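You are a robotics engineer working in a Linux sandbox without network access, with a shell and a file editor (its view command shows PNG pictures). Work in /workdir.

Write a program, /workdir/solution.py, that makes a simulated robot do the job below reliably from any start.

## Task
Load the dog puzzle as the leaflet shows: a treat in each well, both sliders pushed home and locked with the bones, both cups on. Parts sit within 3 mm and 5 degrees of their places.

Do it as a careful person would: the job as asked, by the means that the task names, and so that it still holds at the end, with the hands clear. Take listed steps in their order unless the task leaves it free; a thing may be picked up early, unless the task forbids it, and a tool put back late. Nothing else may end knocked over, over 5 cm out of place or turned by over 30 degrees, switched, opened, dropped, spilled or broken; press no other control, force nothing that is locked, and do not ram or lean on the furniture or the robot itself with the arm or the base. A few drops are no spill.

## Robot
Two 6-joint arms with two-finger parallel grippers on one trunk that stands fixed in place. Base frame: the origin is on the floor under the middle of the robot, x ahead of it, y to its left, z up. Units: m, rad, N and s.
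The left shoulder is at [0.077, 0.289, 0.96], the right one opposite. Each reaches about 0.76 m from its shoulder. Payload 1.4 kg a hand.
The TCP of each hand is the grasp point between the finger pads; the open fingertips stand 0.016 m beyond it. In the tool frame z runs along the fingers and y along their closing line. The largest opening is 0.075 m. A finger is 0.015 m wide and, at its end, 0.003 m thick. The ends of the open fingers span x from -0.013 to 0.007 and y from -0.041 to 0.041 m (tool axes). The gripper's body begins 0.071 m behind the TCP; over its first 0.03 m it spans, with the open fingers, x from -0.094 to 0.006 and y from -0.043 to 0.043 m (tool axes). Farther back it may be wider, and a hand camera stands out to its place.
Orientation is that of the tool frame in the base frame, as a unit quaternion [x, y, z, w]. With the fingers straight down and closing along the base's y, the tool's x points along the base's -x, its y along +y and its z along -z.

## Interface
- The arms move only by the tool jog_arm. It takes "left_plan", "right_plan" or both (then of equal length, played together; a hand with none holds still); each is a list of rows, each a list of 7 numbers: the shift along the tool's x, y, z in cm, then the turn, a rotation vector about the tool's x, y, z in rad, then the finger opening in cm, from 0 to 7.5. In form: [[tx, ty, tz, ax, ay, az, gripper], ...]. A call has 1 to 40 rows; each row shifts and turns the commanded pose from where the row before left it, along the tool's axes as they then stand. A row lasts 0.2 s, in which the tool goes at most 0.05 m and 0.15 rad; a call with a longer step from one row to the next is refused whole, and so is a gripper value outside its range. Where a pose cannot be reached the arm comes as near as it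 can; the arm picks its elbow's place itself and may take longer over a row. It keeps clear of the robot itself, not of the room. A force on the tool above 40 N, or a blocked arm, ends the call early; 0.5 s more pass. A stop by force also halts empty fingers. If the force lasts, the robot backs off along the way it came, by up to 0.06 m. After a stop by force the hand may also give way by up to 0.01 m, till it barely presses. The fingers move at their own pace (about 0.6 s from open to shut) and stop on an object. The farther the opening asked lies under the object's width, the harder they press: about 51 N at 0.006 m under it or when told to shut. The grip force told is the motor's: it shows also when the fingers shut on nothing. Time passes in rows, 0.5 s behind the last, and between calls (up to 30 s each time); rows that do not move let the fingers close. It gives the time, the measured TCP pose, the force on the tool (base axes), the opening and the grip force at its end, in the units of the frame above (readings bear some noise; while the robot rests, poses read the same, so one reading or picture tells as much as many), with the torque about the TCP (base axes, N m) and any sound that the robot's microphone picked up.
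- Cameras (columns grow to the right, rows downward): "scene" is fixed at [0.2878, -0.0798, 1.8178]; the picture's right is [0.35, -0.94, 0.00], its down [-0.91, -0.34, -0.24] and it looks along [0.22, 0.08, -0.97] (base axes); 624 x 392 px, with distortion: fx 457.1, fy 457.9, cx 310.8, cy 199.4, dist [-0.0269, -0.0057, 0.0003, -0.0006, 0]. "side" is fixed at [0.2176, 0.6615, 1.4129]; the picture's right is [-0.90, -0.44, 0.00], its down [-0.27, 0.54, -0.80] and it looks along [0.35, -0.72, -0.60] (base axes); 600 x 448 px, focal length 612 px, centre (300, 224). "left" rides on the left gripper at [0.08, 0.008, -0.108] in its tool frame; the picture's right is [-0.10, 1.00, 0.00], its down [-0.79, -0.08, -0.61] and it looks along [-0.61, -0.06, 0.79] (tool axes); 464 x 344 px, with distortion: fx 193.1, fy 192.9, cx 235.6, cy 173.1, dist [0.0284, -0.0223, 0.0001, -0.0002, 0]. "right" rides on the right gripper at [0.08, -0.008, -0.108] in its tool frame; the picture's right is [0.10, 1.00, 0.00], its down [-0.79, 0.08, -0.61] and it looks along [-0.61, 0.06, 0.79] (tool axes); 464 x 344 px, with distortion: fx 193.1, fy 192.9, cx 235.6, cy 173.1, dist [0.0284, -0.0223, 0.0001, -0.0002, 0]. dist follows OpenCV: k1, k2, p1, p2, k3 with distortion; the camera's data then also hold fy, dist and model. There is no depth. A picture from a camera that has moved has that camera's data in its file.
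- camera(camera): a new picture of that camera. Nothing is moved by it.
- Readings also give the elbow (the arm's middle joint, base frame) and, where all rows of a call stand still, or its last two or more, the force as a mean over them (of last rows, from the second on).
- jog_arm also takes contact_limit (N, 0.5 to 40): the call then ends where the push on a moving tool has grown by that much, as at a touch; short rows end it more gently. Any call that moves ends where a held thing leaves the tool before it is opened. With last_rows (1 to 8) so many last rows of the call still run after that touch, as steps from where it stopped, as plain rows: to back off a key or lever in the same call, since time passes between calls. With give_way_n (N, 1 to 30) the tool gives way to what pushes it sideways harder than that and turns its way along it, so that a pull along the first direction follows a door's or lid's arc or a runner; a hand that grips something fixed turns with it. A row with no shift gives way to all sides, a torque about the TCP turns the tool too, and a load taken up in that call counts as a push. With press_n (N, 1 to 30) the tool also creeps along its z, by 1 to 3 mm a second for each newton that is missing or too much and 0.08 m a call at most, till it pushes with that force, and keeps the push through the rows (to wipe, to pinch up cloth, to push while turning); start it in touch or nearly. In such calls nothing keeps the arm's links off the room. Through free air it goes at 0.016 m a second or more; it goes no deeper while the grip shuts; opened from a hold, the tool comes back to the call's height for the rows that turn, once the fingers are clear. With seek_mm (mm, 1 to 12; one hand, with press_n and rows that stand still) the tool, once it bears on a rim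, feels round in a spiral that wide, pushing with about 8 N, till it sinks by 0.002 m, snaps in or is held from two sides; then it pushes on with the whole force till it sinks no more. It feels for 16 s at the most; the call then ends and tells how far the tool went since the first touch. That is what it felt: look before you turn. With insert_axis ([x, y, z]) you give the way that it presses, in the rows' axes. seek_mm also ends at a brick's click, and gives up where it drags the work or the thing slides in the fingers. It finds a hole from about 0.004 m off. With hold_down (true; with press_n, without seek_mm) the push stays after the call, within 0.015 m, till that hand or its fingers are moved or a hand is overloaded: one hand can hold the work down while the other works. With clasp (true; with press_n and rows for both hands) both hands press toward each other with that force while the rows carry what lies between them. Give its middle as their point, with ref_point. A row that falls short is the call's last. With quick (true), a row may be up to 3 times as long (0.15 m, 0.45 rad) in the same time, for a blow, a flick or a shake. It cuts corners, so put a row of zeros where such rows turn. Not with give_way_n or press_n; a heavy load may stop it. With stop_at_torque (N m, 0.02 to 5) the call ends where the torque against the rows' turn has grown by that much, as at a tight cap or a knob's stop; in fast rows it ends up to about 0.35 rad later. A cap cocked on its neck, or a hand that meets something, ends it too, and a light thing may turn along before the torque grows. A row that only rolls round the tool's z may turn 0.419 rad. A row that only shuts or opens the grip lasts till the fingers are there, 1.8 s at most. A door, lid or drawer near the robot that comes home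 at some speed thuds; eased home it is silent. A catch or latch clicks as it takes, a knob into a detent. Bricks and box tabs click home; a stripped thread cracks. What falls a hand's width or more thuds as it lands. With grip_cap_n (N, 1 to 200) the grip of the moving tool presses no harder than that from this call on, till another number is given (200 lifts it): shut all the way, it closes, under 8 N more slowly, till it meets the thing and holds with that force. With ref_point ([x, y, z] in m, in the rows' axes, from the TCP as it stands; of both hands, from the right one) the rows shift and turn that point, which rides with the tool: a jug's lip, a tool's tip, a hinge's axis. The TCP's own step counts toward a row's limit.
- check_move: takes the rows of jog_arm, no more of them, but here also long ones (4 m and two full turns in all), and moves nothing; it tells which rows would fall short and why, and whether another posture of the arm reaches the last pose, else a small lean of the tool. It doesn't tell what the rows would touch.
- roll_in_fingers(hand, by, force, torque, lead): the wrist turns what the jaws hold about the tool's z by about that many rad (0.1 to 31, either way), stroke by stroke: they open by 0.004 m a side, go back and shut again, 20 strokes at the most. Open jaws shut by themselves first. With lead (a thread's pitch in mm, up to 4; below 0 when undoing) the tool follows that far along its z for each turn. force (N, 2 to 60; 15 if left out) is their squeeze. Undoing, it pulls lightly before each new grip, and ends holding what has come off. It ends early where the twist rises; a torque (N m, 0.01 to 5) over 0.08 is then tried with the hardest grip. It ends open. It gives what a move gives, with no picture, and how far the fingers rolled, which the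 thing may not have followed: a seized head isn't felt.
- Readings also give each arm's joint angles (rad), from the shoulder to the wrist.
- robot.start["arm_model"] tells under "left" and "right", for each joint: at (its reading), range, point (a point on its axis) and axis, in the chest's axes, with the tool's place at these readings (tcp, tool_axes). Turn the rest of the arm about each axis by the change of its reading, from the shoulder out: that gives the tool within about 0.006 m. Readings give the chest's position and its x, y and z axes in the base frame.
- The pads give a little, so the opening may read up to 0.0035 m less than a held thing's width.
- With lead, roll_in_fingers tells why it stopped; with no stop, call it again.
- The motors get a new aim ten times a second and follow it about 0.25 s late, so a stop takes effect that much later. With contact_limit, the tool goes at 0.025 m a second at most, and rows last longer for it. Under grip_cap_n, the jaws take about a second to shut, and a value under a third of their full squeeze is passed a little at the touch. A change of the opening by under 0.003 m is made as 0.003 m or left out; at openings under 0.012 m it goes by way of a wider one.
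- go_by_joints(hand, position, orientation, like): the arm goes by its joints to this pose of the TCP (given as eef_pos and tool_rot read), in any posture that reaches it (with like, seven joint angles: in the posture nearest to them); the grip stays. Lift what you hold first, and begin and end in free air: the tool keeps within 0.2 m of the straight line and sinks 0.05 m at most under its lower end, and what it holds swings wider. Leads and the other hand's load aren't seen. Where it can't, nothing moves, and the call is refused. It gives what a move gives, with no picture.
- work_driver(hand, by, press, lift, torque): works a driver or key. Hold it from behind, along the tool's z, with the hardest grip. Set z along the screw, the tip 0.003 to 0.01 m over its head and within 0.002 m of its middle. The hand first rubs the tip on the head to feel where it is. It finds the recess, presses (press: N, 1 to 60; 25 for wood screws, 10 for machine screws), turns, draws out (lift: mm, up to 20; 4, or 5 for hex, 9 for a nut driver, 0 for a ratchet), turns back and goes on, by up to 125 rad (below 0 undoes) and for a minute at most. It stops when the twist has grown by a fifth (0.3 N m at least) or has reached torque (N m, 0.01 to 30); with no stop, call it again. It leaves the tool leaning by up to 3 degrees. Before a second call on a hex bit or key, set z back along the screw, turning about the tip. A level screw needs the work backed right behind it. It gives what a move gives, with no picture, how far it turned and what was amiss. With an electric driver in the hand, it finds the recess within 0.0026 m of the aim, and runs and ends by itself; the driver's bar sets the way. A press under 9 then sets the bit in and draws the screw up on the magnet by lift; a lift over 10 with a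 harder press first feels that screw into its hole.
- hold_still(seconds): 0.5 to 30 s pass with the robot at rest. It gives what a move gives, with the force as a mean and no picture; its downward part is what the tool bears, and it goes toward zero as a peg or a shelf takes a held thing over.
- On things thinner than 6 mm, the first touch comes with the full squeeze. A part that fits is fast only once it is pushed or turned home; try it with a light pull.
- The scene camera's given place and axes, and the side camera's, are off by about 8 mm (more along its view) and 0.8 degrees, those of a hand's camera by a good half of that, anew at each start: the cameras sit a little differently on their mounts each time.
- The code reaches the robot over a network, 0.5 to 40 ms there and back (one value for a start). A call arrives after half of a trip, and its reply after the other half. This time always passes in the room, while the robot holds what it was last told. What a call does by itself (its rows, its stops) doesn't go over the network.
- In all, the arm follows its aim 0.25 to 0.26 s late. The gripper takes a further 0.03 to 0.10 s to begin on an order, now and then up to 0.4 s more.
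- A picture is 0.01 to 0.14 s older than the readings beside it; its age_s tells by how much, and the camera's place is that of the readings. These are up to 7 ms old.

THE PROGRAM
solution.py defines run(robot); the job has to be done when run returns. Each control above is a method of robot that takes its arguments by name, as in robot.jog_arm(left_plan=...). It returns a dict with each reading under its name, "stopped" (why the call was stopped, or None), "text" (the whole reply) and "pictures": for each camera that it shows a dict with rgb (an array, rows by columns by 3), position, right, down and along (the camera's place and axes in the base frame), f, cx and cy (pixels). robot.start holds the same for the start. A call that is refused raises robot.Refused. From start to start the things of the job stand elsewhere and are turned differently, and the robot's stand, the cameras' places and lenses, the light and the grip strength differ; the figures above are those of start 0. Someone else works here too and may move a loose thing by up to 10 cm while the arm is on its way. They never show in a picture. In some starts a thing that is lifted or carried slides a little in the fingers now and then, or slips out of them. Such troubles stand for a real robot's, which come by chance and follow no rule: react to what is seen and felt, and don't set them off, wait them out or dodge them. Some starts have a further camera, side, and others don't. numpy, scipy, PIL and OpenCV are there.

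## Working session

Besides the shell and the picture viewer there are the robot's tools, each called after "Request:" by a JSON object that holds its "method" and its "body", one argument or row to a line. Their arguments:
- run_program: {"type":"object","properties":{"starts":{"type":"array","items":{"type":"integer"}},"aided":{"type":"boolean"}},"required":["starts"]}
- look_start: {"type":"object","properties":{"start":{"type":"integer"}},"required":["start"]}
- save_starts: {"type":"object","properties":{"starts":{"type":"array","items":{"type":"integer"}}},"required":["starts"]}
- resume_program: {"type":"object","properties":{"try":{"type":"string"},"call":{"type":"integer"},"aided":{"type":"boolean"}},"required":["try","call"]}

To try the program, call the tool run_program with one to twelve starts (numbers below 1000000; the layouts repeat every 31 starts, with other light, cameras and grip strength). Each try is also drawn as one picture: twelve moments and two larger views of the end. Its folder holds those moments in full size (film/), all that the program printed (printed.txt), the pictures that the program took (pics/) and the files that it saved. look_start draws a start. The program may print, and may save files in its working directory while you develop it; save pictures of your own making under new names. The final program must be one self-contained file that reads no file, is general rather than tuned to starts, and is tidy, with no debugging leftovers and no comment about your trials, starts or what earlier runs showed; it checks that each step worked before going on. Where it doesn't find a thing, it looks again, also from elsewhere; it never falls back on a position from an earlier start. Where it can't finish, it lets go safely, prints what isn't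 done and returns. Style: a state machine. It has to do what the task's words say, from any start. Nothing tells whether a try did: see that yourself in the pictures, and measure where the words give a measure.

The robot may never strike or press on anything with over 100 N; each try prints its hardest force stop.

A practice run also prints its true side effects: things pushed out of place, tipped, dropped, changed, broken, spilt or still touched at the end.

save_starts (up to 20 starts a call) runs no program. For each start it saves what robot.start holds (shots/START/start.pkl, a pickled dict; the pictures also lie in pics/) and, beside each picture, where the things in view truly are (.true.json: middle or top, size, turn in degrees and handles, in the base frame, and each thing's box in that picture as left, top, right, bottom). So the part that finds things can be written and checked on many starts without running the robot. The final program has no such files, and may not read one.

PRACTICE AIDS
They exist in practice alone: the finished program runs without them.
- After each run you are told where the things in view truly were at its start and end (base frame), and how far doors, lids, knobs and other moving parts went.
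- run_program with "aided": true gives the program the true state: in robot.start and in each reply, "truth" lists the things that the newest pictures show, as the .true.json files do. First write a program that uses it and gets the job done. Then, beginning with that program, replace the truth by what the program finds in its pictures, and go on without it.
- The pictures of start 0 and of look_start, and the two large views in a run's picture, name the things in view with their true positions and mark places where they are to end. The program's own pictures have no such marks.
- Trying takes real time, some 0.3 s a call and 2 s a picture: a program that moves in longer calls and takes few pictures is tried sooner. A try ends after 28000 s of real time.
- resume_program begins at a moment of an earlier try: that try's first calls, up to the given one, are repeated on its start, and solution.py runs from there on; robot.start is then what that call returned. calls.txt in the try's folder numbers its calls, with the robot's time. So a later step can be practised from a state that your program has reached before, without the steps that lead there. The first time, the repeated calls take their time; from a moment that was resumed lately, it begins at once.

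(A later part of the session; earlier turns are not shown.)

```bash
cd /workdir; cat src/60_world.py src/70_plan.py
```

```text
# ---------------------------------------------------------------- what lies where

REGION_MIDDLE, REGION_HALF = np.array([0.54, 0.04]), np.array([0.36, 0.58])
MAP_CELL = 5 * MM
HOME_X = END_X - 25.5
NEARBY = [shift(6 * MM * x, 6 * MM * y, 0) for x, y in ((0, 0), (1, 0), (-1, 0), (0, 1), (0, -1))]


@dataclass(eq=False)
class Thing:
    kind: Kind
    pose: np.ndarray
    score: float = 1.0


@dataclass(eq=False)
class Slot:
    """A part's place. Poses are in the board's frame, and heights are those of the part's foot."""
    name: str
    kind: Kind
    entry: np.ndarray           # where the part is set down
    home: np.ndarray            # where it is to end
    rim: float                  # where it would first bear if it missed
    part: np.ndarray = None     # where it was last seen, once it is in
    done: bool = False

    def seats(self, part, floor=None):
        """Whether a part lies level on the floor of this slot's recess."""
        x, y, z = (part - self.home)[:3, 3]
        if self.kind is TREAT:
            return np.hypot(x, y) < 8 * MM
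        if self.kind is SLIDER:
            x = 0
        yaw = wrap(yaw_of(part), self.kind.period) if self.kind.period else 0
        return (np.hypot(x, y) < 3 * MM and part[2, 3] - (floor or self.home[2, 3]) < 3.5 * MM
                and tilt_of(part) < 3.5 * DEG and abs(yaw) < 4 * DEG)

    def at_home(self, part):
        return self.seats(part) and gap_between(part, self.home) < (2.0 if self.kind in (TREAT, SLIDER) else 3.0) * MM


def board_slots():
    """All places, in the leaflet's order."""
    rows = [("treat in channel well", TREAT, WELL_X, WELL_X, CHANNEL_Y, WELL_FLOOR, CHANNEL_FLOOR),
            ("treat in cup well", TREAT, SEAT_X, SEAT_X, SEAT_Y, CUP_WELL_FLOOR, SEAT_FLOOR),
            ("slider", SLIDER, (ENTRY_X + LIP_X) / 2, HOME_X, CHANNEL_Y, CHANNEL_FLOOR, 0),
            ("bone", BONE, HOLE_X, HOLE_X, CHANNEL_Y, HOLE_FLOOR, CHANNEL_FLOOR),
            ("cup", CUP, SEAT_X, SEAT_X, SEAT_Y, SEAT_FLOOR, 0)]
    return [Slot(f"{end} {name}", kind, *(flat(sign * x * MM, y * MM, z * MM) for x in (entry_x, home_x)), rim * MM)
            for name, kind, entry_x, home_x, y, z, rim in rows for sign, end in ((-1, "left"), (1, "right"))]


def gap_between(a, b):
    return norm((a - b)[:2, 3])


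def overlap(a, b):
    return gap_between(a.pose, b.pose) < 0.9 * (a.kind.foot + b.kind.foot)


def map_value(image, points):
    cells = np.round((points[..., :2] - REGION_MIDDLE + REGION_HALF) / MAP_CELL).astype(int)
    cells = np.clip(cells, 0, np.array(image.shape[::-1]) - 1)
    return image[cells[..., 1], cells[..., 0]]


class World:
    def __init__(self, belief):
        self.belief = belief
        self.slots = board_slots()
        self.loose = []
        self.snags = []                             # poses of the tool at which no part could be taken
        self.tray = None
        self.clutter = np.zeros((2, 2), np.float32)  # a map of the heights to keep above
        self.bare = np.zeros((2, 2), np.float32)     # a map of how far the free table top extends

    def things(self, skip=None):
        board = self.belief.board()
        placed = [Thing(slot.kind, board @ slot.part) for slot in self.slots if slot.part is not None and slot is not skip]
        return placed + [thing for thing in self.loose if thing is not skip]

    def blockers(self, picture, skip=None):
        return [planes for thing in self.things(skip) if thing.kind is not TREAT
                for planes in bodies(thing.kind, inv(picture.camera) @ thing.pose)]

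    def from_board(self, points):
        return box_distance(carry(inv(self.belief.board()), points), BOARD_HALF, 17 * MM)

    def from_tray(self, points):
        if self.tray is None:
            return np.ones(np.shape(points)[:-1])
        return box_distance(carry(inv(self.tray), points), TRAY_HALF, 15 * MM)

    def standing(self, kind, frame):
        """The pose in which a part would stand level there."""
        board, place = self.belief.board(), frame[:3, 3]
        on_board = board[2, 3] + board_height(carry(inv(board), place), kind.foot - 3 * MM)
        return flat(*place[:2], max(on_board, TABLE_Z + TRAY_FLOOR * (self.from_tray(place) < 0)), yaw_of(frame))

    def ceiling(self):
        """A height above the board and all parts."""
        tops = [carry(thing.pose, thing.kind.corners)[:, 2].max() for thing in self.things()]
        return max(tops + [TABLE_Z + TRAY_FLOOR + CUP.height]) + 14 * MM

    def clearance(self, points, skip=None):
        """The distance of each point from the board, the tray's rim, the parts and the room under them."""
        beside = np.abs(self.from_tray(points) + 3 * MM) - 3 * MM
        gap = np.minimum(board_distance(carry(inv(self.belief.board()), points)),
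                         prism_distance(beside, points[..., 2] - TABLE_Z - TRAY_RIM))
        for thing in self.things(skip):
            x, y, _ = thing.pose[:3, 3]
            near = np.hypot(points[:, 0] - x, points[:, 1] - y) < thing.kind.radius + 0.012 + 0.05 * tilt_of(thing.pose)
            for planes in thing.kind.planes:
                planes = planes @ inv(thing.pose)
                planes = planes[planes[:, 2] > -0.3]
                gap[near] = np.minimum(gap[near], (points[near] @ planes[:, :3].T + planes[:, 3]).max(-1))
        return gap

    def map_table(self, picture):
        """Find the tray, and take all else that is large and not the table's wood for a heap to keep off."""
        rgb, valid, places = picture.from_above(REGION_MIDDLE, REGION_HALF, TABLE_Z + 5 * MM, MAP_CELL)
        wood = like_wood(rgb) > 0.5
        metal = np.maximum(like_metal(rgb), 0.5 * ~wood) * (self.from_board(places) > 0)
        score, tray = match_rectangle(metal, valid, places, TRAY_HALF, MAP_CELL)
        if score > 0.5:
            self.tray = tray

        def depth(mask, *steps):
            mask = mask.astype(np.uint8)
            for operation, size in steps:
                mask = cv2.morphologyEx(mask, operation, cv2.getStructuringElement(cv2.MORPH_ELLIPSE, (size, size)))
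            return MAP_CELL * cv2.distanceTransform(mask, cv2.DIST_L2, 5)

        known = (self.from_board(places) < 0.025) | (self.from_tray(places) < 0.01)
        self.clutter = np.minimum(2 * depth(valid & ~wood & ~known, (cv2.MORPH_CLOSE, 3), (cv2.MORPH_OPEN, 14)), 0.27)
        self.bare = depth(valid & (wood | known), (cv2.MORPH_CLOSE, 3))

    def candidates(self, picture, middle, half, cell, on_board=False):
        """What looks like an upright part, without those that overlap a likelier one."""
        floor = TABLE_Z + (BOARD_HEIGHT - 2 * MM if on_board else TRAY_FLOOR / 2)
        found = [Thing(kind, self.standing(kind, place), score) for kind in KINDS
                 for score, place in peaks(*match_face(picture, kind, middle, half, floor, cell), floor, 0.5, 1.6 * kind.radius)
                 if (self.from_board(place[:3, 3]) < 5 * MM) == on_board and map_value(self.clutter, place[:3, 3]) < 0.03]
        kept = []
        for thing in sorted(found, key=lambda thing: 0.35 * (thing.kind is TREAT) - thing.score):
            if all(gap_between(thing.pose, other.pose) > 0.8 * (thing.kind.radius + other.kind.radius) for other in kept):
                kept.append(thing)
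        return kept

    def fit_standing(self, picture, kind, guesses, skip, lean=0.1 * DEG, rise=0.1 * MM):
        """The best fit of a part from some guesses, first close by and then farther off."""
        others = self.blockers(picture, skip)
        sigma = [lean, lean, 10 * DEG if kind.period else 1e-4, 8 * MM, 8 * MM, rise]
        starts = ([(guess, (5, 3, 2, 2)) for guess in guesses]
                  + [(near @ guess, (12, 9, 6, 4, 3, 2)) for near in NEARBY for guess in guesses])
        return best_fit(fit_part(picture, kind, inv(picture.camera) @ guess, reaches, sigma, others=others)
                        for guess, reaches in starts)

    def track(self, picture, thing):
        """Fit a loose part anew in a hand's picture. Tells whether it is there."""
        face = carry(inv(picture.camera) @ thing.pose, thing.kind.face[:, :3])
        if picture.shows(face, self.blockers(picture, thing)).mean() < 0.3:
            return False
        fit = self.fit_standing(picture, thing.kind, [self.standing(thing.kind, thing.pose)], thing)
        if fit.merit < SURE:
            leaning = self.fit_standing(picture, thing.kind, [thing.pose], thing, 6 * DEG, 3 * MM)
            fit = leaning if leaning.merit > fit.merit + 0.15 else fit
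        if fit.merit < LIKELY:
            return False
        thing.pose, thing.score = picture.camera @ fit.seen, max(thing.score, 0.8)
        return True

    def scan(self, picture, middle, half, on_board=False):
        """Put right what is known of the loose parts round a place. Gives those that the picture shows."""
        found = [thing for thing in self.loose
                 if norm(thing.pose[:2, 3] - middle) < half + 0.05 and self.track(picture, thing)]
        placed = [thing for thing in self.things() if thing not in self.loose]
        for new in self.candidates(picture, middle, (half, half), 1.25 * MM, on_board):
            if not any(overlap(new, old) for old in found + placed) and self.track(picture, new):
                self.loose = [old for old in self.loose if old in found or not overlap(new, old)] + [new]
                found.append(new)
        return found

    def find_in_slot(self, picture, slot):
        """The merit and the pose of the part in a slot. A treat is too small for its height to be seen."""
        board = self.belief.board()
        guesses = [slot.part, slot.home] + [between(slot.entry, slot.home, k / 4) for k in range(4) if slot.kind is SLIDER]
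        freedom = () if slot.kind is TREAT else (4 * DEG, 2 * MM)
        fit = self.fit_standing(picture, slot.kind, [board @ guess for guess in guesses], slot, *freedom)
        return fit.merit, inv(board) @ picture.camera @ fit.seen


# ---------------------------------------------------------------- choosing arm, grasp and way

YAWS = np.arange(36) * 10 * DEG
TILTS = np.array([-7, 0, 7, 14, 21, 28, 35, 42, 48, 54]) * DEG
LOOSE_GRIP = 16 * MM            # how much wider than a part the fingers come down on it
LEAN = 6.5 * DEG                # how far a part is tipped on its way in
RELAY_COST = 3.0
BLOCKED_COST = 14.0
OPEN_HAND, SHUT_HAND = hand_points(WIDE_OPEN), hand_points(0)


class Hold:
    """The ways to take a kind of part: the tool in the part's frame, for every yaw and forward tilt."""

    def __init__(self, kind, tips, width, force, release):
        self.force = force
        self.release = release * MM     # how much the fingers open to let go
        matrices = about(2, YAWS)[:, None] @ about(1, -TILTS) @ DOWNWARD
        heights = (tips + 5.9 * np.cos(TILTS) + 6.7 * np.abs(np.sin(TILTS))) * MM
        self.grasps = pose(matrices, heights[:, None] * UP - matrices @ PAD)
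        self.widths = np.full(len(YAWS), width * MM)
        self.costs = np.zeros((len(YAWS), 1))
        self.turns = np.where(wrap(YAWS + 0.01, kind.period or YAWS[1]) ** 2 < 0.001, 0, np.inf)
        if kind is BONE:
            askew = np.round(np.abs(wrap(YAWS + np.pi / 2, np.pi)) / YAWS[1]).astype(int)
            self.widths = 2 * (16 * np.abs(np.sin(askew * YAWS[1])) + 5.5 * np.cos(askew * YAWS[1]) + 6.5) * MM
            self.costs = np.array([0, 1.2, 2.5, 4, 6, np.inf, 6, 4.5, 3.5, 3])[askew, None]
        self.taking, self.leaving = (np.stack([hand_points(width + room) for width in self.widths])[:, None]
                                     for room in (LOOSE_GRIP, self.release))


HOLDS = {TREAT: Hold(TREAT, 2.5, 23, 6, 6), SLIDER: Hold(SLIDER, 13.5, 16.8, 35, 9),
         BONE: Hold(BONE, 32.0, 45, 25, 5), CUP: Hold(CUP, 34.0, 18.4, 35, 9)}


@dataclass
class Plan:
    cost: float
    arm: Arm
    thing: Thing
    grasp: np.ndarray
    width: float
    aside: bool                 # whether the part is only taken out of the way


@dataclass
class Berth:
    """Somewhere to put a part down: a slot, or a free spot on the way to one."""
    frame: np.ndarray
    costs: np.ndarray           # for each turn of the part
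    slot: Slot = None


def slant_of(tools):
    return np.arccos(np.clip(-tools[..., 2, 2], -1, 1))


def stance_costs(world, arm, tools, points, skip=None):
    """How awkward each pose of the tool is: stretched, tilted or near other things."""
    lifted = tools.copy()
    lifted[..., 2, 3] = np.maximum(tools[..., 2, 3], world.ceiling() + 0.04)
    joints = arm.joints_for(tools)
    fine = (joint_room(joints) > 0.12) & arm.reaches(lifted, 0.08)
    joints, tools, points = joints[fine], tools[fine], np.broadcast_to(points, fine.shape + points.shape[-2:])[fine]
    placed = points @ tools[:, :3, :3].transpose(0, 2, 1) + tools[:, None, :3, 3]
    low, gap = placed[..., 2] < world.ceiling() - 4 * MM, np.ones(placed.shape[:-1])
    gap[low] = world.clearance(placed[low], skip)
    gap = gap.min(-1)
    heap = map_value(world.clutter, placed)
    inside = ((TABLE_Z + heap + 0.02 - placed[..., 2]) * (heap > 0)).max(-1)
    grazing = (TABLE_Z + 14 * MM - placed[..., 2]) * (points[..., 2] < -0.05)
    costs = np.full(fine.shape, np.inf)
    costs[fine] = ((slant_of(tools) / (28 * DEG)) ** 2 + 3 * ramp(-joints[:, 2], -1.15, -0.5) ** 2
                   + 0.25 * joints[:, 5] ** 2 + 2 * ramp(-gap, -10 * MM, -2 * MM) ** 2
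                   + 3000 * np.maximum(2 * MM - gap, 0) + 150 * inside + 500 * grazing.max(-1))
    return costs


def berth_costs(world, arm, berth, tools, points):
    """A part is set into a slot the less surely, the more the tool is tilted."""
    return stance_costs(world, arm, tools, points) + (berth.slot is not None) * (slant_of(tools) / (27 * DEG)) ** 4


def grasp_costs(world, arm, hold, berth):
    """What it costs to bring a part to a berth, for each grasp."""
    costs = berth_costs(world, arm, berth, berth.frame @ hold.grasps, hold.leaving)
    return np.min([np.roll(costs, -turn, 0) + cost for turn, cost in enumerate(berth.costs)], 0)


def release_pose(slot):
    """Where the part is when the fingers let go of it, in the board's frame."""
    height = {TREAT: slot.rim + 1 * MM, BONE: slot.rim - 11 * MM}.get(slot.kind, slot.entry[2, 3])
    return raised(slot.entry, height - slot.entry[2, 3])


def slot_berths(world, slots):
    return [Berth(world.belief.board() @ release_pose(slot), HOLDS[slot.kind].turns, slot) for slot in slots]


def free_spots(world, kind, count=5):
    """Free places on the table or the tray, near the robot's middle."""
    xs, ys = np.meshgrid(np.arange(0.28, 0.57, 0.02), np.arange(-0.32, 0.33, 0.02))
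    places = np.c_[xs.ravel(), ys.ravel(), np.full(xs.size, TABLE_Z)]
    room = np.min([world.from_board(places) - 0.01, np.abs(world.from_tray(places)) + 0.015, map_value(world.bare, places)]
                  + [norm(places - thing.pose[:3, 3], axis=1) - thing.kind.radius for thing in world.loose], 0)
    rating = np.minimum(room, 0.065) - 0.12 * norm(places[:, :2] - (0.36, 0), axis=1) - (room < 0.045)
    spots = []
    for _ in range(count):
        spots.append(world.standing(kind, shift(places[rating.argmax()])))
        rating[norm(places - places[rating.argmax()], axis=1) < 0.07] = -np.inf
    return spots


def spot_berths(world, arms, kind, onward, relay_cost):
    """Free spots, with what it costs to take the part from there to one of the onward berths."""
    hold, berths = HOLDS[kind], []
    rest = {arm: np.min([grasp_costs(world, arm, hold, berth) for berth in onward], 0) if onward else 0 for arm in arms}
    for spot in free_spots(world, kind):
        there = {arm: stance_costs(world, arm, spot @ hold.grasps, hold.taking) for arm in arms}
        costs = [min((np.roll(there[arm], -turn, 0) + hold.costs + rest[arm]).min() for arm in arms)
                 for turn in range(len(YAWS))]
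        berths.append(Berth(spot, relay_cost + np.minimum(costs, 100)))
    return berths


def best_plan(world, arms, things, berths, inertia=1.0):
    """The best arm, part and grasp by which to get a part to one of the berths."""
    hold, plans = HOLDS[things[0].kind], []
    for arm in arms:
        rest = hold.costs + np.min([grasp_costs(world, arm, hold, berth) for berth in berths], 0)
        for thing in things:
            tools = thing.pose @ hold.grasps

            def unlike(other):
                return np.minimum(norm(tools[..., :3, :3] - other[:3, :3], axis=(-2, -1)), 0.5) / 0.5

            costs = (rest + stance_costs(world, arm, tools, hold.taking, thing) + 8 * max(0.7 - thing.score, 0)
                     + inertia * (0.3 * unlike(arm.pose()) + 10 * min(gap_between(thing.pose, arm.pose()), 0.06))
                     + sum(4 - 2.5 * unlike(snag) for snag in world.snags if gap_between(snag, thing.pose) < 0.025))
            yaw, tilt = np.unravel_index(costs.argmin(), costs.shape)
            plans.append(Plan(costs.min(), arm, thing, hold.grasps[yaw, tilt], hold.widths[yaw], berths[0].slot is None))
    return min(plans, key=lambda plan: plan.cost)


def make_way(world, arms, plan, berths):
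    """Where a neighbour blocks the planned grasp, a plan to set that neighbour aside."""
    best = plan
    for other in [thing for thing in world.loose if 0 < gap_between(thing.pose, plan.thing.pose) < 0.18]:
        world.loose.remove(other)
        gain = plan.cost - best_plan(world, arms, [plan.thing], berths).cost
        world.loose.append(other)
        if gain > 4:
            aside = best_plan(world, arms, [other], spot_berths(world, arms, other.kind, [], 0))
            aside.cost += plan.cost - gain
            best = min(best, aside, key=lambda plan: plan.cost)
    return best


def way_in(slot, target, direction, lean):
    """Poses of a part that dips its leading edge into its place, slides up to the wall and is laid level."""
    edge = target[:3, 3] + slot.kind.foot * direction
    floor, play = target[2, 3], np.sign(lean) * MM
    steps = [(lean, -3 * play, slot.rim + 5 * MM), (lean, -3 * play, slot.rim - 3 * MM),
             (lean, 3.2 * play, slot.rim - 3.5 * MM), (0, 3.2 * play, slot.rim - 5.5 * MM), (0, play, floor - 2.5 * MM)]
    return [pose(rot(angle * np.cross(UP, direction)), edge + ahead * direction + (height - floor) * UP) @ shift(-edge) @ target
            for angle, ahead, height in steps]


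def viewpoint(world, arms, near_arm, place, distance, slant, earlier):
    """An arm and a pose from which its camera looks down on a place at some slant, away from earlier viewpoints."""
    matrices = (about(2, YAWS)[:, None] @ about(1, -TILTS) @ DOWNWARD)[:, :, None]
    sights = np.array([[0.04, 0, distance], [0.015, 0, distance]])
    tools = pose(matrices.repeat(2, 2), place - (matrices @ sights[..., None])[..., 0])
    tools[..., 2, 3] += np.maximum(world.ceiling() + 0.004 - (tools[..., 2, :3] @ OPEN_HAND.T).min(-1) - tools[..., 2, 3], 0)
    costs = []
    for arm in arms:
        rays = unit((tools @ arm.lens())[..., :3, 3] - place)
        turn = norm(tools[..., :3, :3] - arm.pose()[:3, :3], axis=(-2, -1))
        costs.append(stance_costs(world, arm, tools, OPEN_HAND) + ((np.arccos(rays[..., 2]) - slant) / (18 * DEG)) ** 2
                     + (0.6 * turn if arm is near_arm else 3)
                     + sum(6 * ramp(-norm(rays - unit(eye - place), axis=-1), -0.35, -0.1) for eye in earlier))
    index, *which = np.unravel_index(np.argmin(costs), np.shape(costs))
    return (arms[index], tools[tuple(which)]) if np.min(costs) < 30 else None


def high_road(arm, goal, points, ceiling):
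    """Joints for a way to the goal on which the given points of the tool stay above the ceiling."""
    def above(frame):
        return raised(frame, max(0, ceiling - carry(frame, points)[:, 2].min()))

    def outward_of(frame):
        return (frame - arm.base)[:3, 3] * (1, 1, 0)

    start = arm.pose()
    ends = [above(start), above(goal)]
    if gap_between(start, goal) > 0.1:
        radius = np.clip(min(norm(outward_of(end)) for end in ends), 0.36, 0.52)
        drawn_in = [shift(-unit(outward_of(end)) * max(0, norm(outward_of(end)) - radius)) @ end for end in ends]
        ends[1:1] = [frame for frame in drawn_in if arm.reaches(frame)]
    path = arm.line(start, ends[0])
    corners = arm.joints_for(np.array(ends))
    for first, last in zip(corners, corners[1:]):
        for joints in np.linspace(first, last, int(np.abs(last - first).max() / 0.07) + 2)[1:]:
            path.append(arm.joints_for(above(arm.pose(joints=joints))))
    return path + arm.line(ends[-1], goal)
```

```bash
cd /workdir; cat src/80_job.py
```

```text
# ---------------------------------------------------------------- the job

LOOSE_FIT = [5 * DEG] * 3 + [20 * MM] * 3
SCENE_ERROR = [0.9 * DEG] * 3 + [9 * MM, 9 * MM, 14 * MM]
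PARKED = np.array([0.55, 0.0, 1.9, 1.1, 0.0, 0.0])
EMPTY = 8 * MM                  # fingers nearer than this hold nothing
MOST_VISITS = 16                # of one state, with no slot done in between


class State(Enum):
    SURVEY = auto()
    CALIBRATE = auto()
    CHOOSE = auto()
    SEARCH = auto()
    APPROACH = auto()
    GRASP = auto()
    LIFT = auto()
    CARRY = auto()
    SET_DOWN = auto()
    INSERT = auto()
    RELEASE = auto()
    INSPECT = auto()
    PUSH = auto()
    CENTRE = auto()
    REVIEW = auto()
    RECOVER = auto()
    FINISH = auto()
    DONE = auto()


class Job:
    """The state machine. Each state has a method of its name, which gives the next state."""

    def __init__(self, robot):
        self.robot = robot
        self.belief = Belief()
        self.world = World(self.belief)
        self.arms = [Arm(robot, side, self.belief) for side in ("left", "right")]
        self.arm = None             # the arm that is out over the table
        self.scene_camera = None
        self.calibrated = self.reviewed = self.giving_up = False
        self.board_seen = False     # in the last picture by a hand
        self.plan = None
        self.held = None            # the pose of the held part in the tool's frame
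        self.slot = None            # the slot that is being worked on
        self.target = None          # where the held part goes: on the board if to a slot, else in the base frame
        self.last_place = None      # where a part went missing
        self.visits = Counter()

    def run(self, state=State.SURVEY):
        while state is not State.DONE:
            self.visits[state] += 1
            if self.visits[state] > MOST_VISITS:
                state = State.FINISH
            try:
                state = getattr(self, state.name.lower())()
            except (Trouble, self.robot.Refused) as trouble:
                print(f"{state.name.lower()} ended early: {trouble}")
                state = State.RECOVER

    # ------------------------------------------------------------ moving

    def hanging(self):
        """Points of the hand and of what it holds, in the tool's frame."""
        return OPEN_HAND if self.held is None else np.vstack([OPEN_HAND, carry(self.held, self.plan.thing.kind.corners)])

    def over(self, goal, extra=0.0):
        """The pose above a goal at which the hand and its load clear everything."""
        return raised(goal, self.world.ceiling() + extra - carry(goal, self.hanging())[:, 2].min())

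    def rise(self):
        arm = self.arm
        if self.over(arm.pose())[2, 3] > arm.pose()[2, 3]:
            arm.move(self.over(arm.pose(), 3 * MM))
        if not arm.aim_known:
            arm.go_by_joints(arm.joints)

    def travel(self, goal, opening=None):
        self.rise()
        if opening is not None:
            self.arm.opening = opening
        self.arm.follow(high_road(self.arm, goal, self.hanging(), self.world.ceiling()))

    def park(self):
        if self.arm is not None:
            self.travel(self.arm.pose(joints=PARKED * (-self.arm.mirror, 1, 1, 1, 1, 1)))
        self.arm = None

    def use(self, arm):
        if arm is not self.arm:
            self.park()
        self.arm = arm

    def steer(self, aim, tolerance):
        """Bring the tool to the pose that aim(picture) gives, with a new picture after each move."""
        for _ in range(3):
            goal = aim(self.look())
            if norm(self.arm.miss(goal)) < tolerance and apart(goal, self.arm.pose())[1] < 1.2 * DEG:
                return
            self.arm.settle(goal)

    def stroke(self, starts, ends, costs):
        """Draw the shut fingertips over the board, along the handiest of some strokes."""
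        board = self.belief.board()
        costs = [costs + 2 * (arm is not self.arm)
                 + sum(stance_costs(self.world, arm, board @ tools, SHUT_HAND, self.slot) for tools in (starts, ends))
                 for arm in self.arms]
        if np.min(costs) > 3 * BLOCKED_COST:
            raise Trouble(f"no room for the fingers at the {self.slot.name}")
        index, *which = np.unravel_index(np.argmin(costs), np.shape(costs))
        start, end = starts[tuple(which)], ends[tuple(which)]
        self.use(self.arms[index])
        self.travel(self.over(board @ start), WIDE_OPEN)
        self.look()
        if not self.board_seen or apart(board, self.belief.board())[0] > 4 * MM:
            return
        board = self.belief.board()
        self.arm.grip(0, 10)
        self.arm.move(board @ raised(start, 8 * MM))
        self.arm.move(board @ start, pace=0.004, free=False)
        self.arm.move(board @ end, pace=0.006, free=False)
        if self.slot.kind is SLIDER:
            self.arm.move(board @ between(end, start, 12 * MM / gap_between(start, end)), free=False)
        self.rise()

    # ------------------------------------------------------------ looking

    def look(self):
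        """A picture by the working hand. Where it shows the board, it puts the belief right."""
        arm, belief = self.arm, self.belief
        picture = arm.look()
        others = self.world.blockers(picture)
        if self.held is not None:
            others += bodies(self.plan.thing.kind, inv(arm.lens()) @ self.held)

        def predict(state):
            return inv(arm.pose(state) @ arm.lens(state)) @ belief.board(state)

        seen = predict(belief.mean)
        fit = Fit(seen)
        if picture.shows(carry(seen, BOARD_EDGES[:, :3]), others).sum() > 150:
            fit = fit_board(picture, seen, (6, 4, 3, 2, 2), LOOSE_FIT, others)
            if fit.share < 0.7:
                wide = (18, 14, 10, 7, 5, 3, 2, 2)
                fit = max(fit, fit_board(picture, seen, wide, LOOSE_FIT, others),
                          search_board(picture, belief.board()[:2, 3], (0.3, 0.3), wide, LOOSE_FIT, others),
                          key=lambda fit: fit.agree)
        self.board_seen = fit.agree > 90 and fit.share > 0.55
        if self.board_seen:
            noise = inv(fit.information + np.eye(6)) + np.diag(np.square([0.04 * DEG] * 3 + [0.1 * MM] * 3))
            if not belief.update(predict, fit, noise, 40):
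                belief.put_board(picture.camera @ fit.seen)
                belief.loosen(arm.index[WANDER], 0.004)
                belief.update(predict, fit, noise)
        picture.camera, picture.board = arm.pose() @ arm.lens(), belief.board()
        return picture

    def look_at(self, place, distance, slant, earlier=()):
        """A picture of a place from above, or None where no hand gets there."""
        holding = self.held is not None
        found = viewpoint(self.world, [self.arm] if holding else self.arms, self.arm, place, distance, slant, earlier)
        if found is None:
            return None
        self.use(found[0])
        self.travel(found[1], None if holding else WIDE_OPEN)
        return self.look()

    def check_hold(self, picture):
        """See that the part is still in the fingers, and fit it anew, for it may have slid."""
        if self.arm.read("opening") < EMPTY:
            raise Trouble("the fingers are empty")
        lens, kind = self.arm.lens(), self.plan.thing.kind
        sigma = [1 * DEG, 4 * DEG, 6 * DEG if kind.period else 0.5 * DEG, 2 * MM, 0.7 * MM, 1.5 * MM]
        slips = [np.zeros(6)] + [sign * step for sign in (1, -1, 2, -2) for step in np.diag([0, 0.2, 0.2, 0.004, 0, 0.004])
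                                 if step.any() and (kind.period or not step[2])]
        anchor = inv(lens) @ shift(PAD)
        fit = best_fit(fit_part(picture, kind, anchor @ from_twist(slip) @ shift(-PAD) @ self.held, (5, 3, 2, 2), sigma, anchor)
                       for slip in slips)
        if fit.merit > LIKELY:
            self.held = lens @ fit.seen

    # ------------------------------------------------------------ what is next

    def open_slots(self):
        """The slots that the leaflet's present step still lacks."""
        todo = [slot for slot in self.world.slots if not slot.done]
        return [slot for slot in todo if slot.kind is todo[0].kind]

    def berths(self, kind, aside=False):
        """Where a part may go next. Going by way of the table costs more each time."""
        slots = [] if aside else slot_berths(self.world, self.open_slots())
        return slots + spot_berths(self.world, self.arms, kind, slots, RELAY_COST * (1 + self.visits[State.SET_DOWN]))

    # ------------------------------------------------------------ the states

    def survey(self):
        """With the hands out of the way, find the board, the tray and the parts in the scene camera's picture."""
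        for arm in self.arms:
            if not self.calibrated or arm is self.arm:
                self.arm = arm
                self.park()
        world, picture = self.world, Picture(self.robot.camera(camera="scene")["pictures"]["scene"])
        if self.scene_camera is not None:
            picture.camera = self.scene_camera
        level = [0.2 * DEG, 0.2 * DEG, 5 * DEG, 20 * MM, 20 * MM, 0.2 * MM if self.scene_camera is not None else 10 * MM]
        fit = search_board(picture, REGION_MIDDLE, REGION_HALF, (6, 4, 3, 2), level)
        if fit.agree < 150:
            return State.SURVEY
        board = picture.camera @ fit.seen
        distance, angle = apart(board, self.belief.board())
        if not self.calibrated:
            self.belief.put_board(board)
            return State.CALIBRATE
        if self.scene_camera is None:
            board = self.belief.board()
            fit = fit_board(picture, fit.seen, (3, 2, 2), SCENE_ERROR, anchor=np.eye(4), prior=inv(picture.told) @ board)
            picture.camera = self.scene_camera = board @ inv(fit.seen)
        elif distance > 4 * MM or angle > 2 * DEG:
            self.belief.put_board(board)
        world.map_table(picture)
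        world.loose = ([thing for thing in world.loose if world.from_board(thing.pose[:3, 3]) < 0]
                       + world.candidates(picture, REGION_MIDDLE, REGION_HALF, 1.6 * MM))
        return State.CHOOSE

    def calibrate(self):
        """Each hand looks at the board from several sides, which shows how its readings are off."""
        stances = [(0, 15, 0, 0.15), (70, 5, 8, 0.11), (0, 30, -10, 0.10), (-70, 5, -8, 0.11), (0, 0, 10, 0.09)]
        for arm in reversed(self.arms):
            self.use(arm)
            for roll, tilt, sway, height in stances:
                middle = self.belief.board()[:3, 3]
                out = (middle - arm.base[:3, 3]) * (1, 1, 0)
                matrix = (about(2, np.arctan2(out[1], out[0])) @ about(1, -tilt * DEG) @ about(0, sway * DEG)
                          @ about(2, roll * DEG) @ DOWNWARD)
                views = [pose(matrix, middle + height * UP - 0.03 * matrix[:, 0] - back * unit(out))
                         for back in np.arange(0, 0.5, 0.02)]
                view = next((view for view in views if arm.reaches(view, 0.2) and view[0, 3] < 0.55), None)
                if view is None:
                    continue
                self.travel(view, WIDE_OPEN)
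                fingers = fit_fingers(self.look(), inv(arm.lens()), arm.read("opening"))
                if fingers.share > 0.6:
                    self.belief.update(lambda state: inv(arm.lens(state)), fingers,
                                       np.diag(np.square([1, 1, 1, 1.5 * MM, 0.5 * MM, 1.5 * MM])), 40)
        self.calibrated = True
        return State.SURVEY

    def choose(self):
        """Take the next step of the leaflet, with the handiest part, arm and grasp."""
        world, slots = self.world, self.open_slots()
        if not slots:
            return State.FINISH if self.reviewed else State.REVIEW
        if self.giving_up:
            return State.FINISH
        self.slot = next((slot for slot in slots if slot.part is not None), None)
        if self.slot is not None:
            return State.INSPECT
        things = [thing for thing in world.loose if thing.kind is slots[0].kind
                  and (thing.score >= 0.8 or all(gap_between(snag, thing.pose) > 0.025 for snag in world.snags))]
        if not things:
            return State.SEARCH if self.arm is None else State.SURVEY
        berths = self.berths(slots[0].kind)
        self.plan = best_plan(world, self.arms, things, berths)
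        if self.plan.cost > BLOCKED_COST:
            self.plan = make_way(world, self.arms, self.plan, berths)
        return State.APPROACH if self.plan.cost < 4 * BLOCKED_COST else State.SEARCH

    def search(self):
        """Look for a missing part with the hands' cameras, from where it was last outwards."""
        world, kind = self.world, self.open_slots()[0].kind
        first = self.last_place if self.last_place is not None else np.r_[REGION_MIDDLE, TABLE_Z]
        grid = [np.array([x, y, TABLE_Z]) for x in np.arange(0.3, 0.75, 0.13) for y in np.arange(-0.39, 0.45, 0.13)]
        for place in sorted([np.r_[first[:2], TABLE_Z]] + grid, key=lambda place: norm(place - first)):
            picture = None if map_value(world.clutter, place) > 0.06 else self.look_at(place, 0.14, 0)
            if picture is not None and any(thing.kind is kind for on_board in (False, True)
                                           for thing in world.scan(picture, place[:2], 0.09, on_board)):
                return State.CHOOSE
        return State.FINISH

    def approach(self):
        """Go over the part and see that it is where it was, and what stands round it."""
        world, plan = self.world, self.plan
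        self.use(plan.arm)
        self.last_place = plan.thing.pose[:3, 3]
        hover = self.over(plan.thing.pose @ plan.grasp, 10 * MM)
        self.travel(hover, WIDE_OPEN)
        same = [thing for thing in world.scan(self.look(), self.last_place[:2], 0.08)
                if thing.kind is plan.thing.kind and norm(thing.pose[:3, 3] - self.last_place) < 0.03]
        if not same:
            world.snags.append(hover)
            world.loose = [thing for thing in world.loose if thing is not plan.thing]
            return State.SURVEY
        self.plan = plan = best_plan(world, self.arms, same, self.berths(plan.thing.kind, plan.aside), 5)
        distance, angle = apart(hover, self.over(plan.thing.pose @ plan.grasp, 10 * MM))
        if plan.cost > 4 * BLOCKED_COST:
            return State.CHOOSE
        return State.GRASP if plan.arm is self.arm and distance < 0.025 and angle < 25 * DEG else State.APPROACH

    def grasp(self):
        arm, plan, thing = self.arm, self.plan, self.plan.thing
        goal = thing.pose @ plan.grasp

        def aim(picture):
            if not self.world.track(picture, thing) or gap_between(goal, thing.pose @ plan.grasp) > 12 * MM:
                raise Trouble(f"the {thing.kind.name} is not between the fingers")
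            return thing.pose @ plan.grasp

        self.world.snags.append(goal)
        arm.grip(plan.width + LOOSE_GRIP)
        arm.move(self.over(goal), raised(goal, 1 * MM))
        self.steer(aim, 1.8 * MM)
        arm.grip(0, HOLDS[thing.kind].force)
        if not EMPTY < arm.read("opening") < plan.width + 4 * MM:
            arm.grip(plan.width + LOOSE_GRIP)
            raise Trouble(f"the fingers did not close on the {thing.kind.name}")
        self.world.snags.pop()
        self.world.loose.remove(thing)
        self.held = inv(arm.pose()) @ thing.pose
        self.held = shift(0, -carry(self.held, carry(plan.grasp, PAD))[1], 0) @ self.held
        return State.LIFT

    def lift(self):
        self.rise()
        self.check_hold(self.look())
        return State.CARRY

    def carry(self):
        """Bring the part over its slot, or over a free spot if it has to be taken anew."""
        world, arm, kind = self.world, self.arm, self.plan.thing.kind
        points, options = hand_points(self.plan.width + HOLDS[kind].release), []
        for berth in self.berths(kind, self.plan.aside):
            frames = berth.frame @ pose(about(2, YAWS))
            costs = berth.costs + berth_costs(world, arm, berth, frames @ inv(self.held), points)
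            options.append((costs.min(), berth.slot, frames[costs.argmin()]))
        cost, self.slot, frame = min(options, key=lambda option: option[0])
        if not np.isfinite(cost):
            self.slot, frame = None, world.standing(kind, self.plan.thing.pose)
        board = self.belief.board()
        self.travel(self.over(frame @ inv(self.held)))
        picture = self.look()
        self.check_hold(picture)
        if self.slot is None:
            self.target = frame
            taken = any(gap_between(frame, thing.pose) < kind.radius + thing.kind.radius
                        for thing in world.scan(picture, frame[:2, 3], 0.06))
            return State.CARRY if taken or apart(board, self.belief.board())[0] > 10 * MM else State.SET_DOWN
        self.target = inv(board) @ frame
        if not self.board_seen:
            self.look_at(board[:3, 3], 0.14, 0)
            return State.CARRY
        return State.CARRY if apart(frame, self.belief.board() @ self.target)[0] > 6 * MM else State.INSERT

    def set_down(self):
        goal = self.target @ inv(self.held)
        self.arm.move(raised(goal, 8 * MM))
        self.arm.move(raised(goal, -3 * MM), pace=0.004, free=False)
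        return State.RELEASE

    def insert(self):
        """Lower the part into its slot, and see that it went in."""
        arm, slot, tries = self.arm, self.slot, self.visits[State.INSERT] - 1

        def tool(part):
            return self.belief.board() @ part @ inv(self.held)

        def aim(picture):
            self.check_hold(picture)
            if not self.board_seen or norm(arm.miss(tool(steps[0]))) > 15 * MM:
                raise Trouble(f"the slot is not under the {slot.kind.name}")
            return tool(steps[0])

        steps = [self.target]
        if slot.kind is not TREAT:
            closing = unit((self.target @ inv(self.held))[:3, 1] * (1, 1, 0))
            directions = [np.array([0, 1, 0])] if slot.kind is SLIDER else [closing, np.cross(UP, closing)]
            lean = 0 if slot.kind is BONE and not tries else LEAN
            ways = [way_in(slot, self.target, sign * direction, lean) for direction in directions for sign in (1, -1)]
            costs = stance_costs(self.world, arm, tool(np.array(ways)[:, 2]), hand_points(arm.read("opening")))
            order = np.argsort(costs + 3 * (np.arange(len(ways)) > 1))
            steps = ways[order[tries % max(1, (costs < costs.min() + 10).sum())]]
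        arm.move(tool(steps[0]))
        self.steer(aim, (1.2 if slot.kind is TREAT else 1.6) * MM)
        if slot.kind is TREAT:
            return State.RELEASE
        for step in steps[1:]:
            arm.move(tool(step), pace=0.003, free=False)
        self.check_hold(self.look())
        if slot.seats(inv(self.belief.board()) @ arm.pose() @ self.held, self.target[2, 3]):
            return State.RELEASE
        self.plan.aside = tries % 3 == 2
        return State.LIFT

    def release(self):
        arm, thing = self.arm, self.plan.thing
        arm.grip(max(arm.read("opening"), self.plan.width) + HOLDS[thing.kind].release)
        thing.pose, self.held = arm.pose() @ self.held, None
        self.last_place = thing.pose[:3, 3]
        if self.slot is None:
            thing.pose = self.world.standing(thing.kind, thing.pose)
            self.world.loose.append(thing)
        else:
            self.slot.part = self.slot.entry
        self.rise()
        return State.CHOOSE

    def inspect(self):
        """See how the part lies in its slot; where in doubt, from other sides too."""
        slot, sightings, eyes = self.slot, [], []
        while len(eyes) < 3:
            place = carry(self.belief.board() @ slot.part, 0.6 * slot.kind.height * UP)
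            picture = self.look_at(place, 0.07, 0 if slot.kind is TREAT else 30 * DEG, eyes)
            if picture is None:
                break
            eyes.append(picture.camera[:3, 3])
            merit, part = self.world.find_in_slot(picture, slot)
            if self.board_seen and merit > LIKELY:
                sightings.append((merit + 0.3 * slot.seats(part), part))
                if slot.seats(part) or len(sightings) > 1:
                    break
        slot.part = max(sightings, key=lambda sighting: sighting[0])[1] if sightings else None
        if slot.part is None:
            return State.SURVEY
        if not slot.seats(slot.part):
            self.world.loose.append(Thing(slot.kind, self.belief.board() @ slot.part))
            slot.part = None
        elif slot.at_home(slot.part) or self.visits[State.CENTRE] > 4:
            slot.done = True
            self.visits.clear()
        else:
            return State.PUSH if slot.kind is SLIDER else State.CENTRE
        return State.CHOOSE

    def push(self):
        """Slide the slider home with the fingertips behind its knob, a little harder at each try."""
        slot, tools = self.slot, HOLDS[SLIDER].grasps
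        way = unit((slot.home - slot.entry)[:3, 3])
        points = SHUT_HAND @ np.swapaxes(tools[..., :3, :3], -1, -2) + tools[..., None, :3, 3]
        ahead = np.where(points[..., 2] < SLIDER.height + 2 * MM, points @ way, 0).max(-1)
        touching = pose(about(2, 0 * ahead), -(ahead[..., None] + KNOB_RADIUS) * way) @ tools
        start = flat(slot.part[0, 3], *slot.home[1:3, 3]) @ shift(-8 * MM * way)
        end = slot.home @ shift(min(1 + 4 * self.visits[State.PUSH], 16) * MM * way)
        self.stroke(start @ touching, end @ touching, (ahead / (8 * MM)) ** 2)
        slot.part = slot.home
        return State.INSPECT

    def centre(self):
        """Draw a treat to the middle of its well with the fingertips on its top."""
        slot = self.slot
        tools = raised(HOLDS[TREAT].grasps, TREAT.height - 6 * MM)
        start, end = shift(slot.part[:3, 3]), slot.home @ shift(1.2 * MM * unit((slot.home - slot.part)[:3, 3]))
        self.stroke(start @ tools, end @ tools, 0)
        return State.INSPECT

    def review(self):
        """Have everything that can still be seen inspected once more."""
        self.reviewed = True
        for slot in self.world.slots:
            slot.done = slot.kind is TREAT
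        return State.CHOOSE

    def recover(self):
        if self.arm is None:
            return State.SURVEY
        if self.held is not None and self.arm.read("opening") > EMPTY:
            return State.LIFT
        if self.held is not None:
            self.last_place, self.held = self.arm.pose()[:3, 3], None
        self.rise()
        return State.SURVEY

    def finish(self):
        """Put down what is still held, take the hand away and tell how things stand."""
        first, self.giving_up = not self.giving_up, True
        if self.held is not None and first:
            self.plan.aside = True
            self.visits.clear()
            return State.LIFT
        with suppress(Trouble, self.robot.Refused):
            if self.held is not None:
                self.target = self.world.standing(self.plan.thing.kind, self.arm.pose() @ self.held)
                self.slot = None
                self.set_down()
                self.release()
            self.park()
        missing = [slot.name for slot in self.world.slots if not slot.done]
        print("Not done: " + ", ".join(missing) if missing else "The puzzle is loaded.")
        return State.DONE


def run(robot):
    Job(robot).run()
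```

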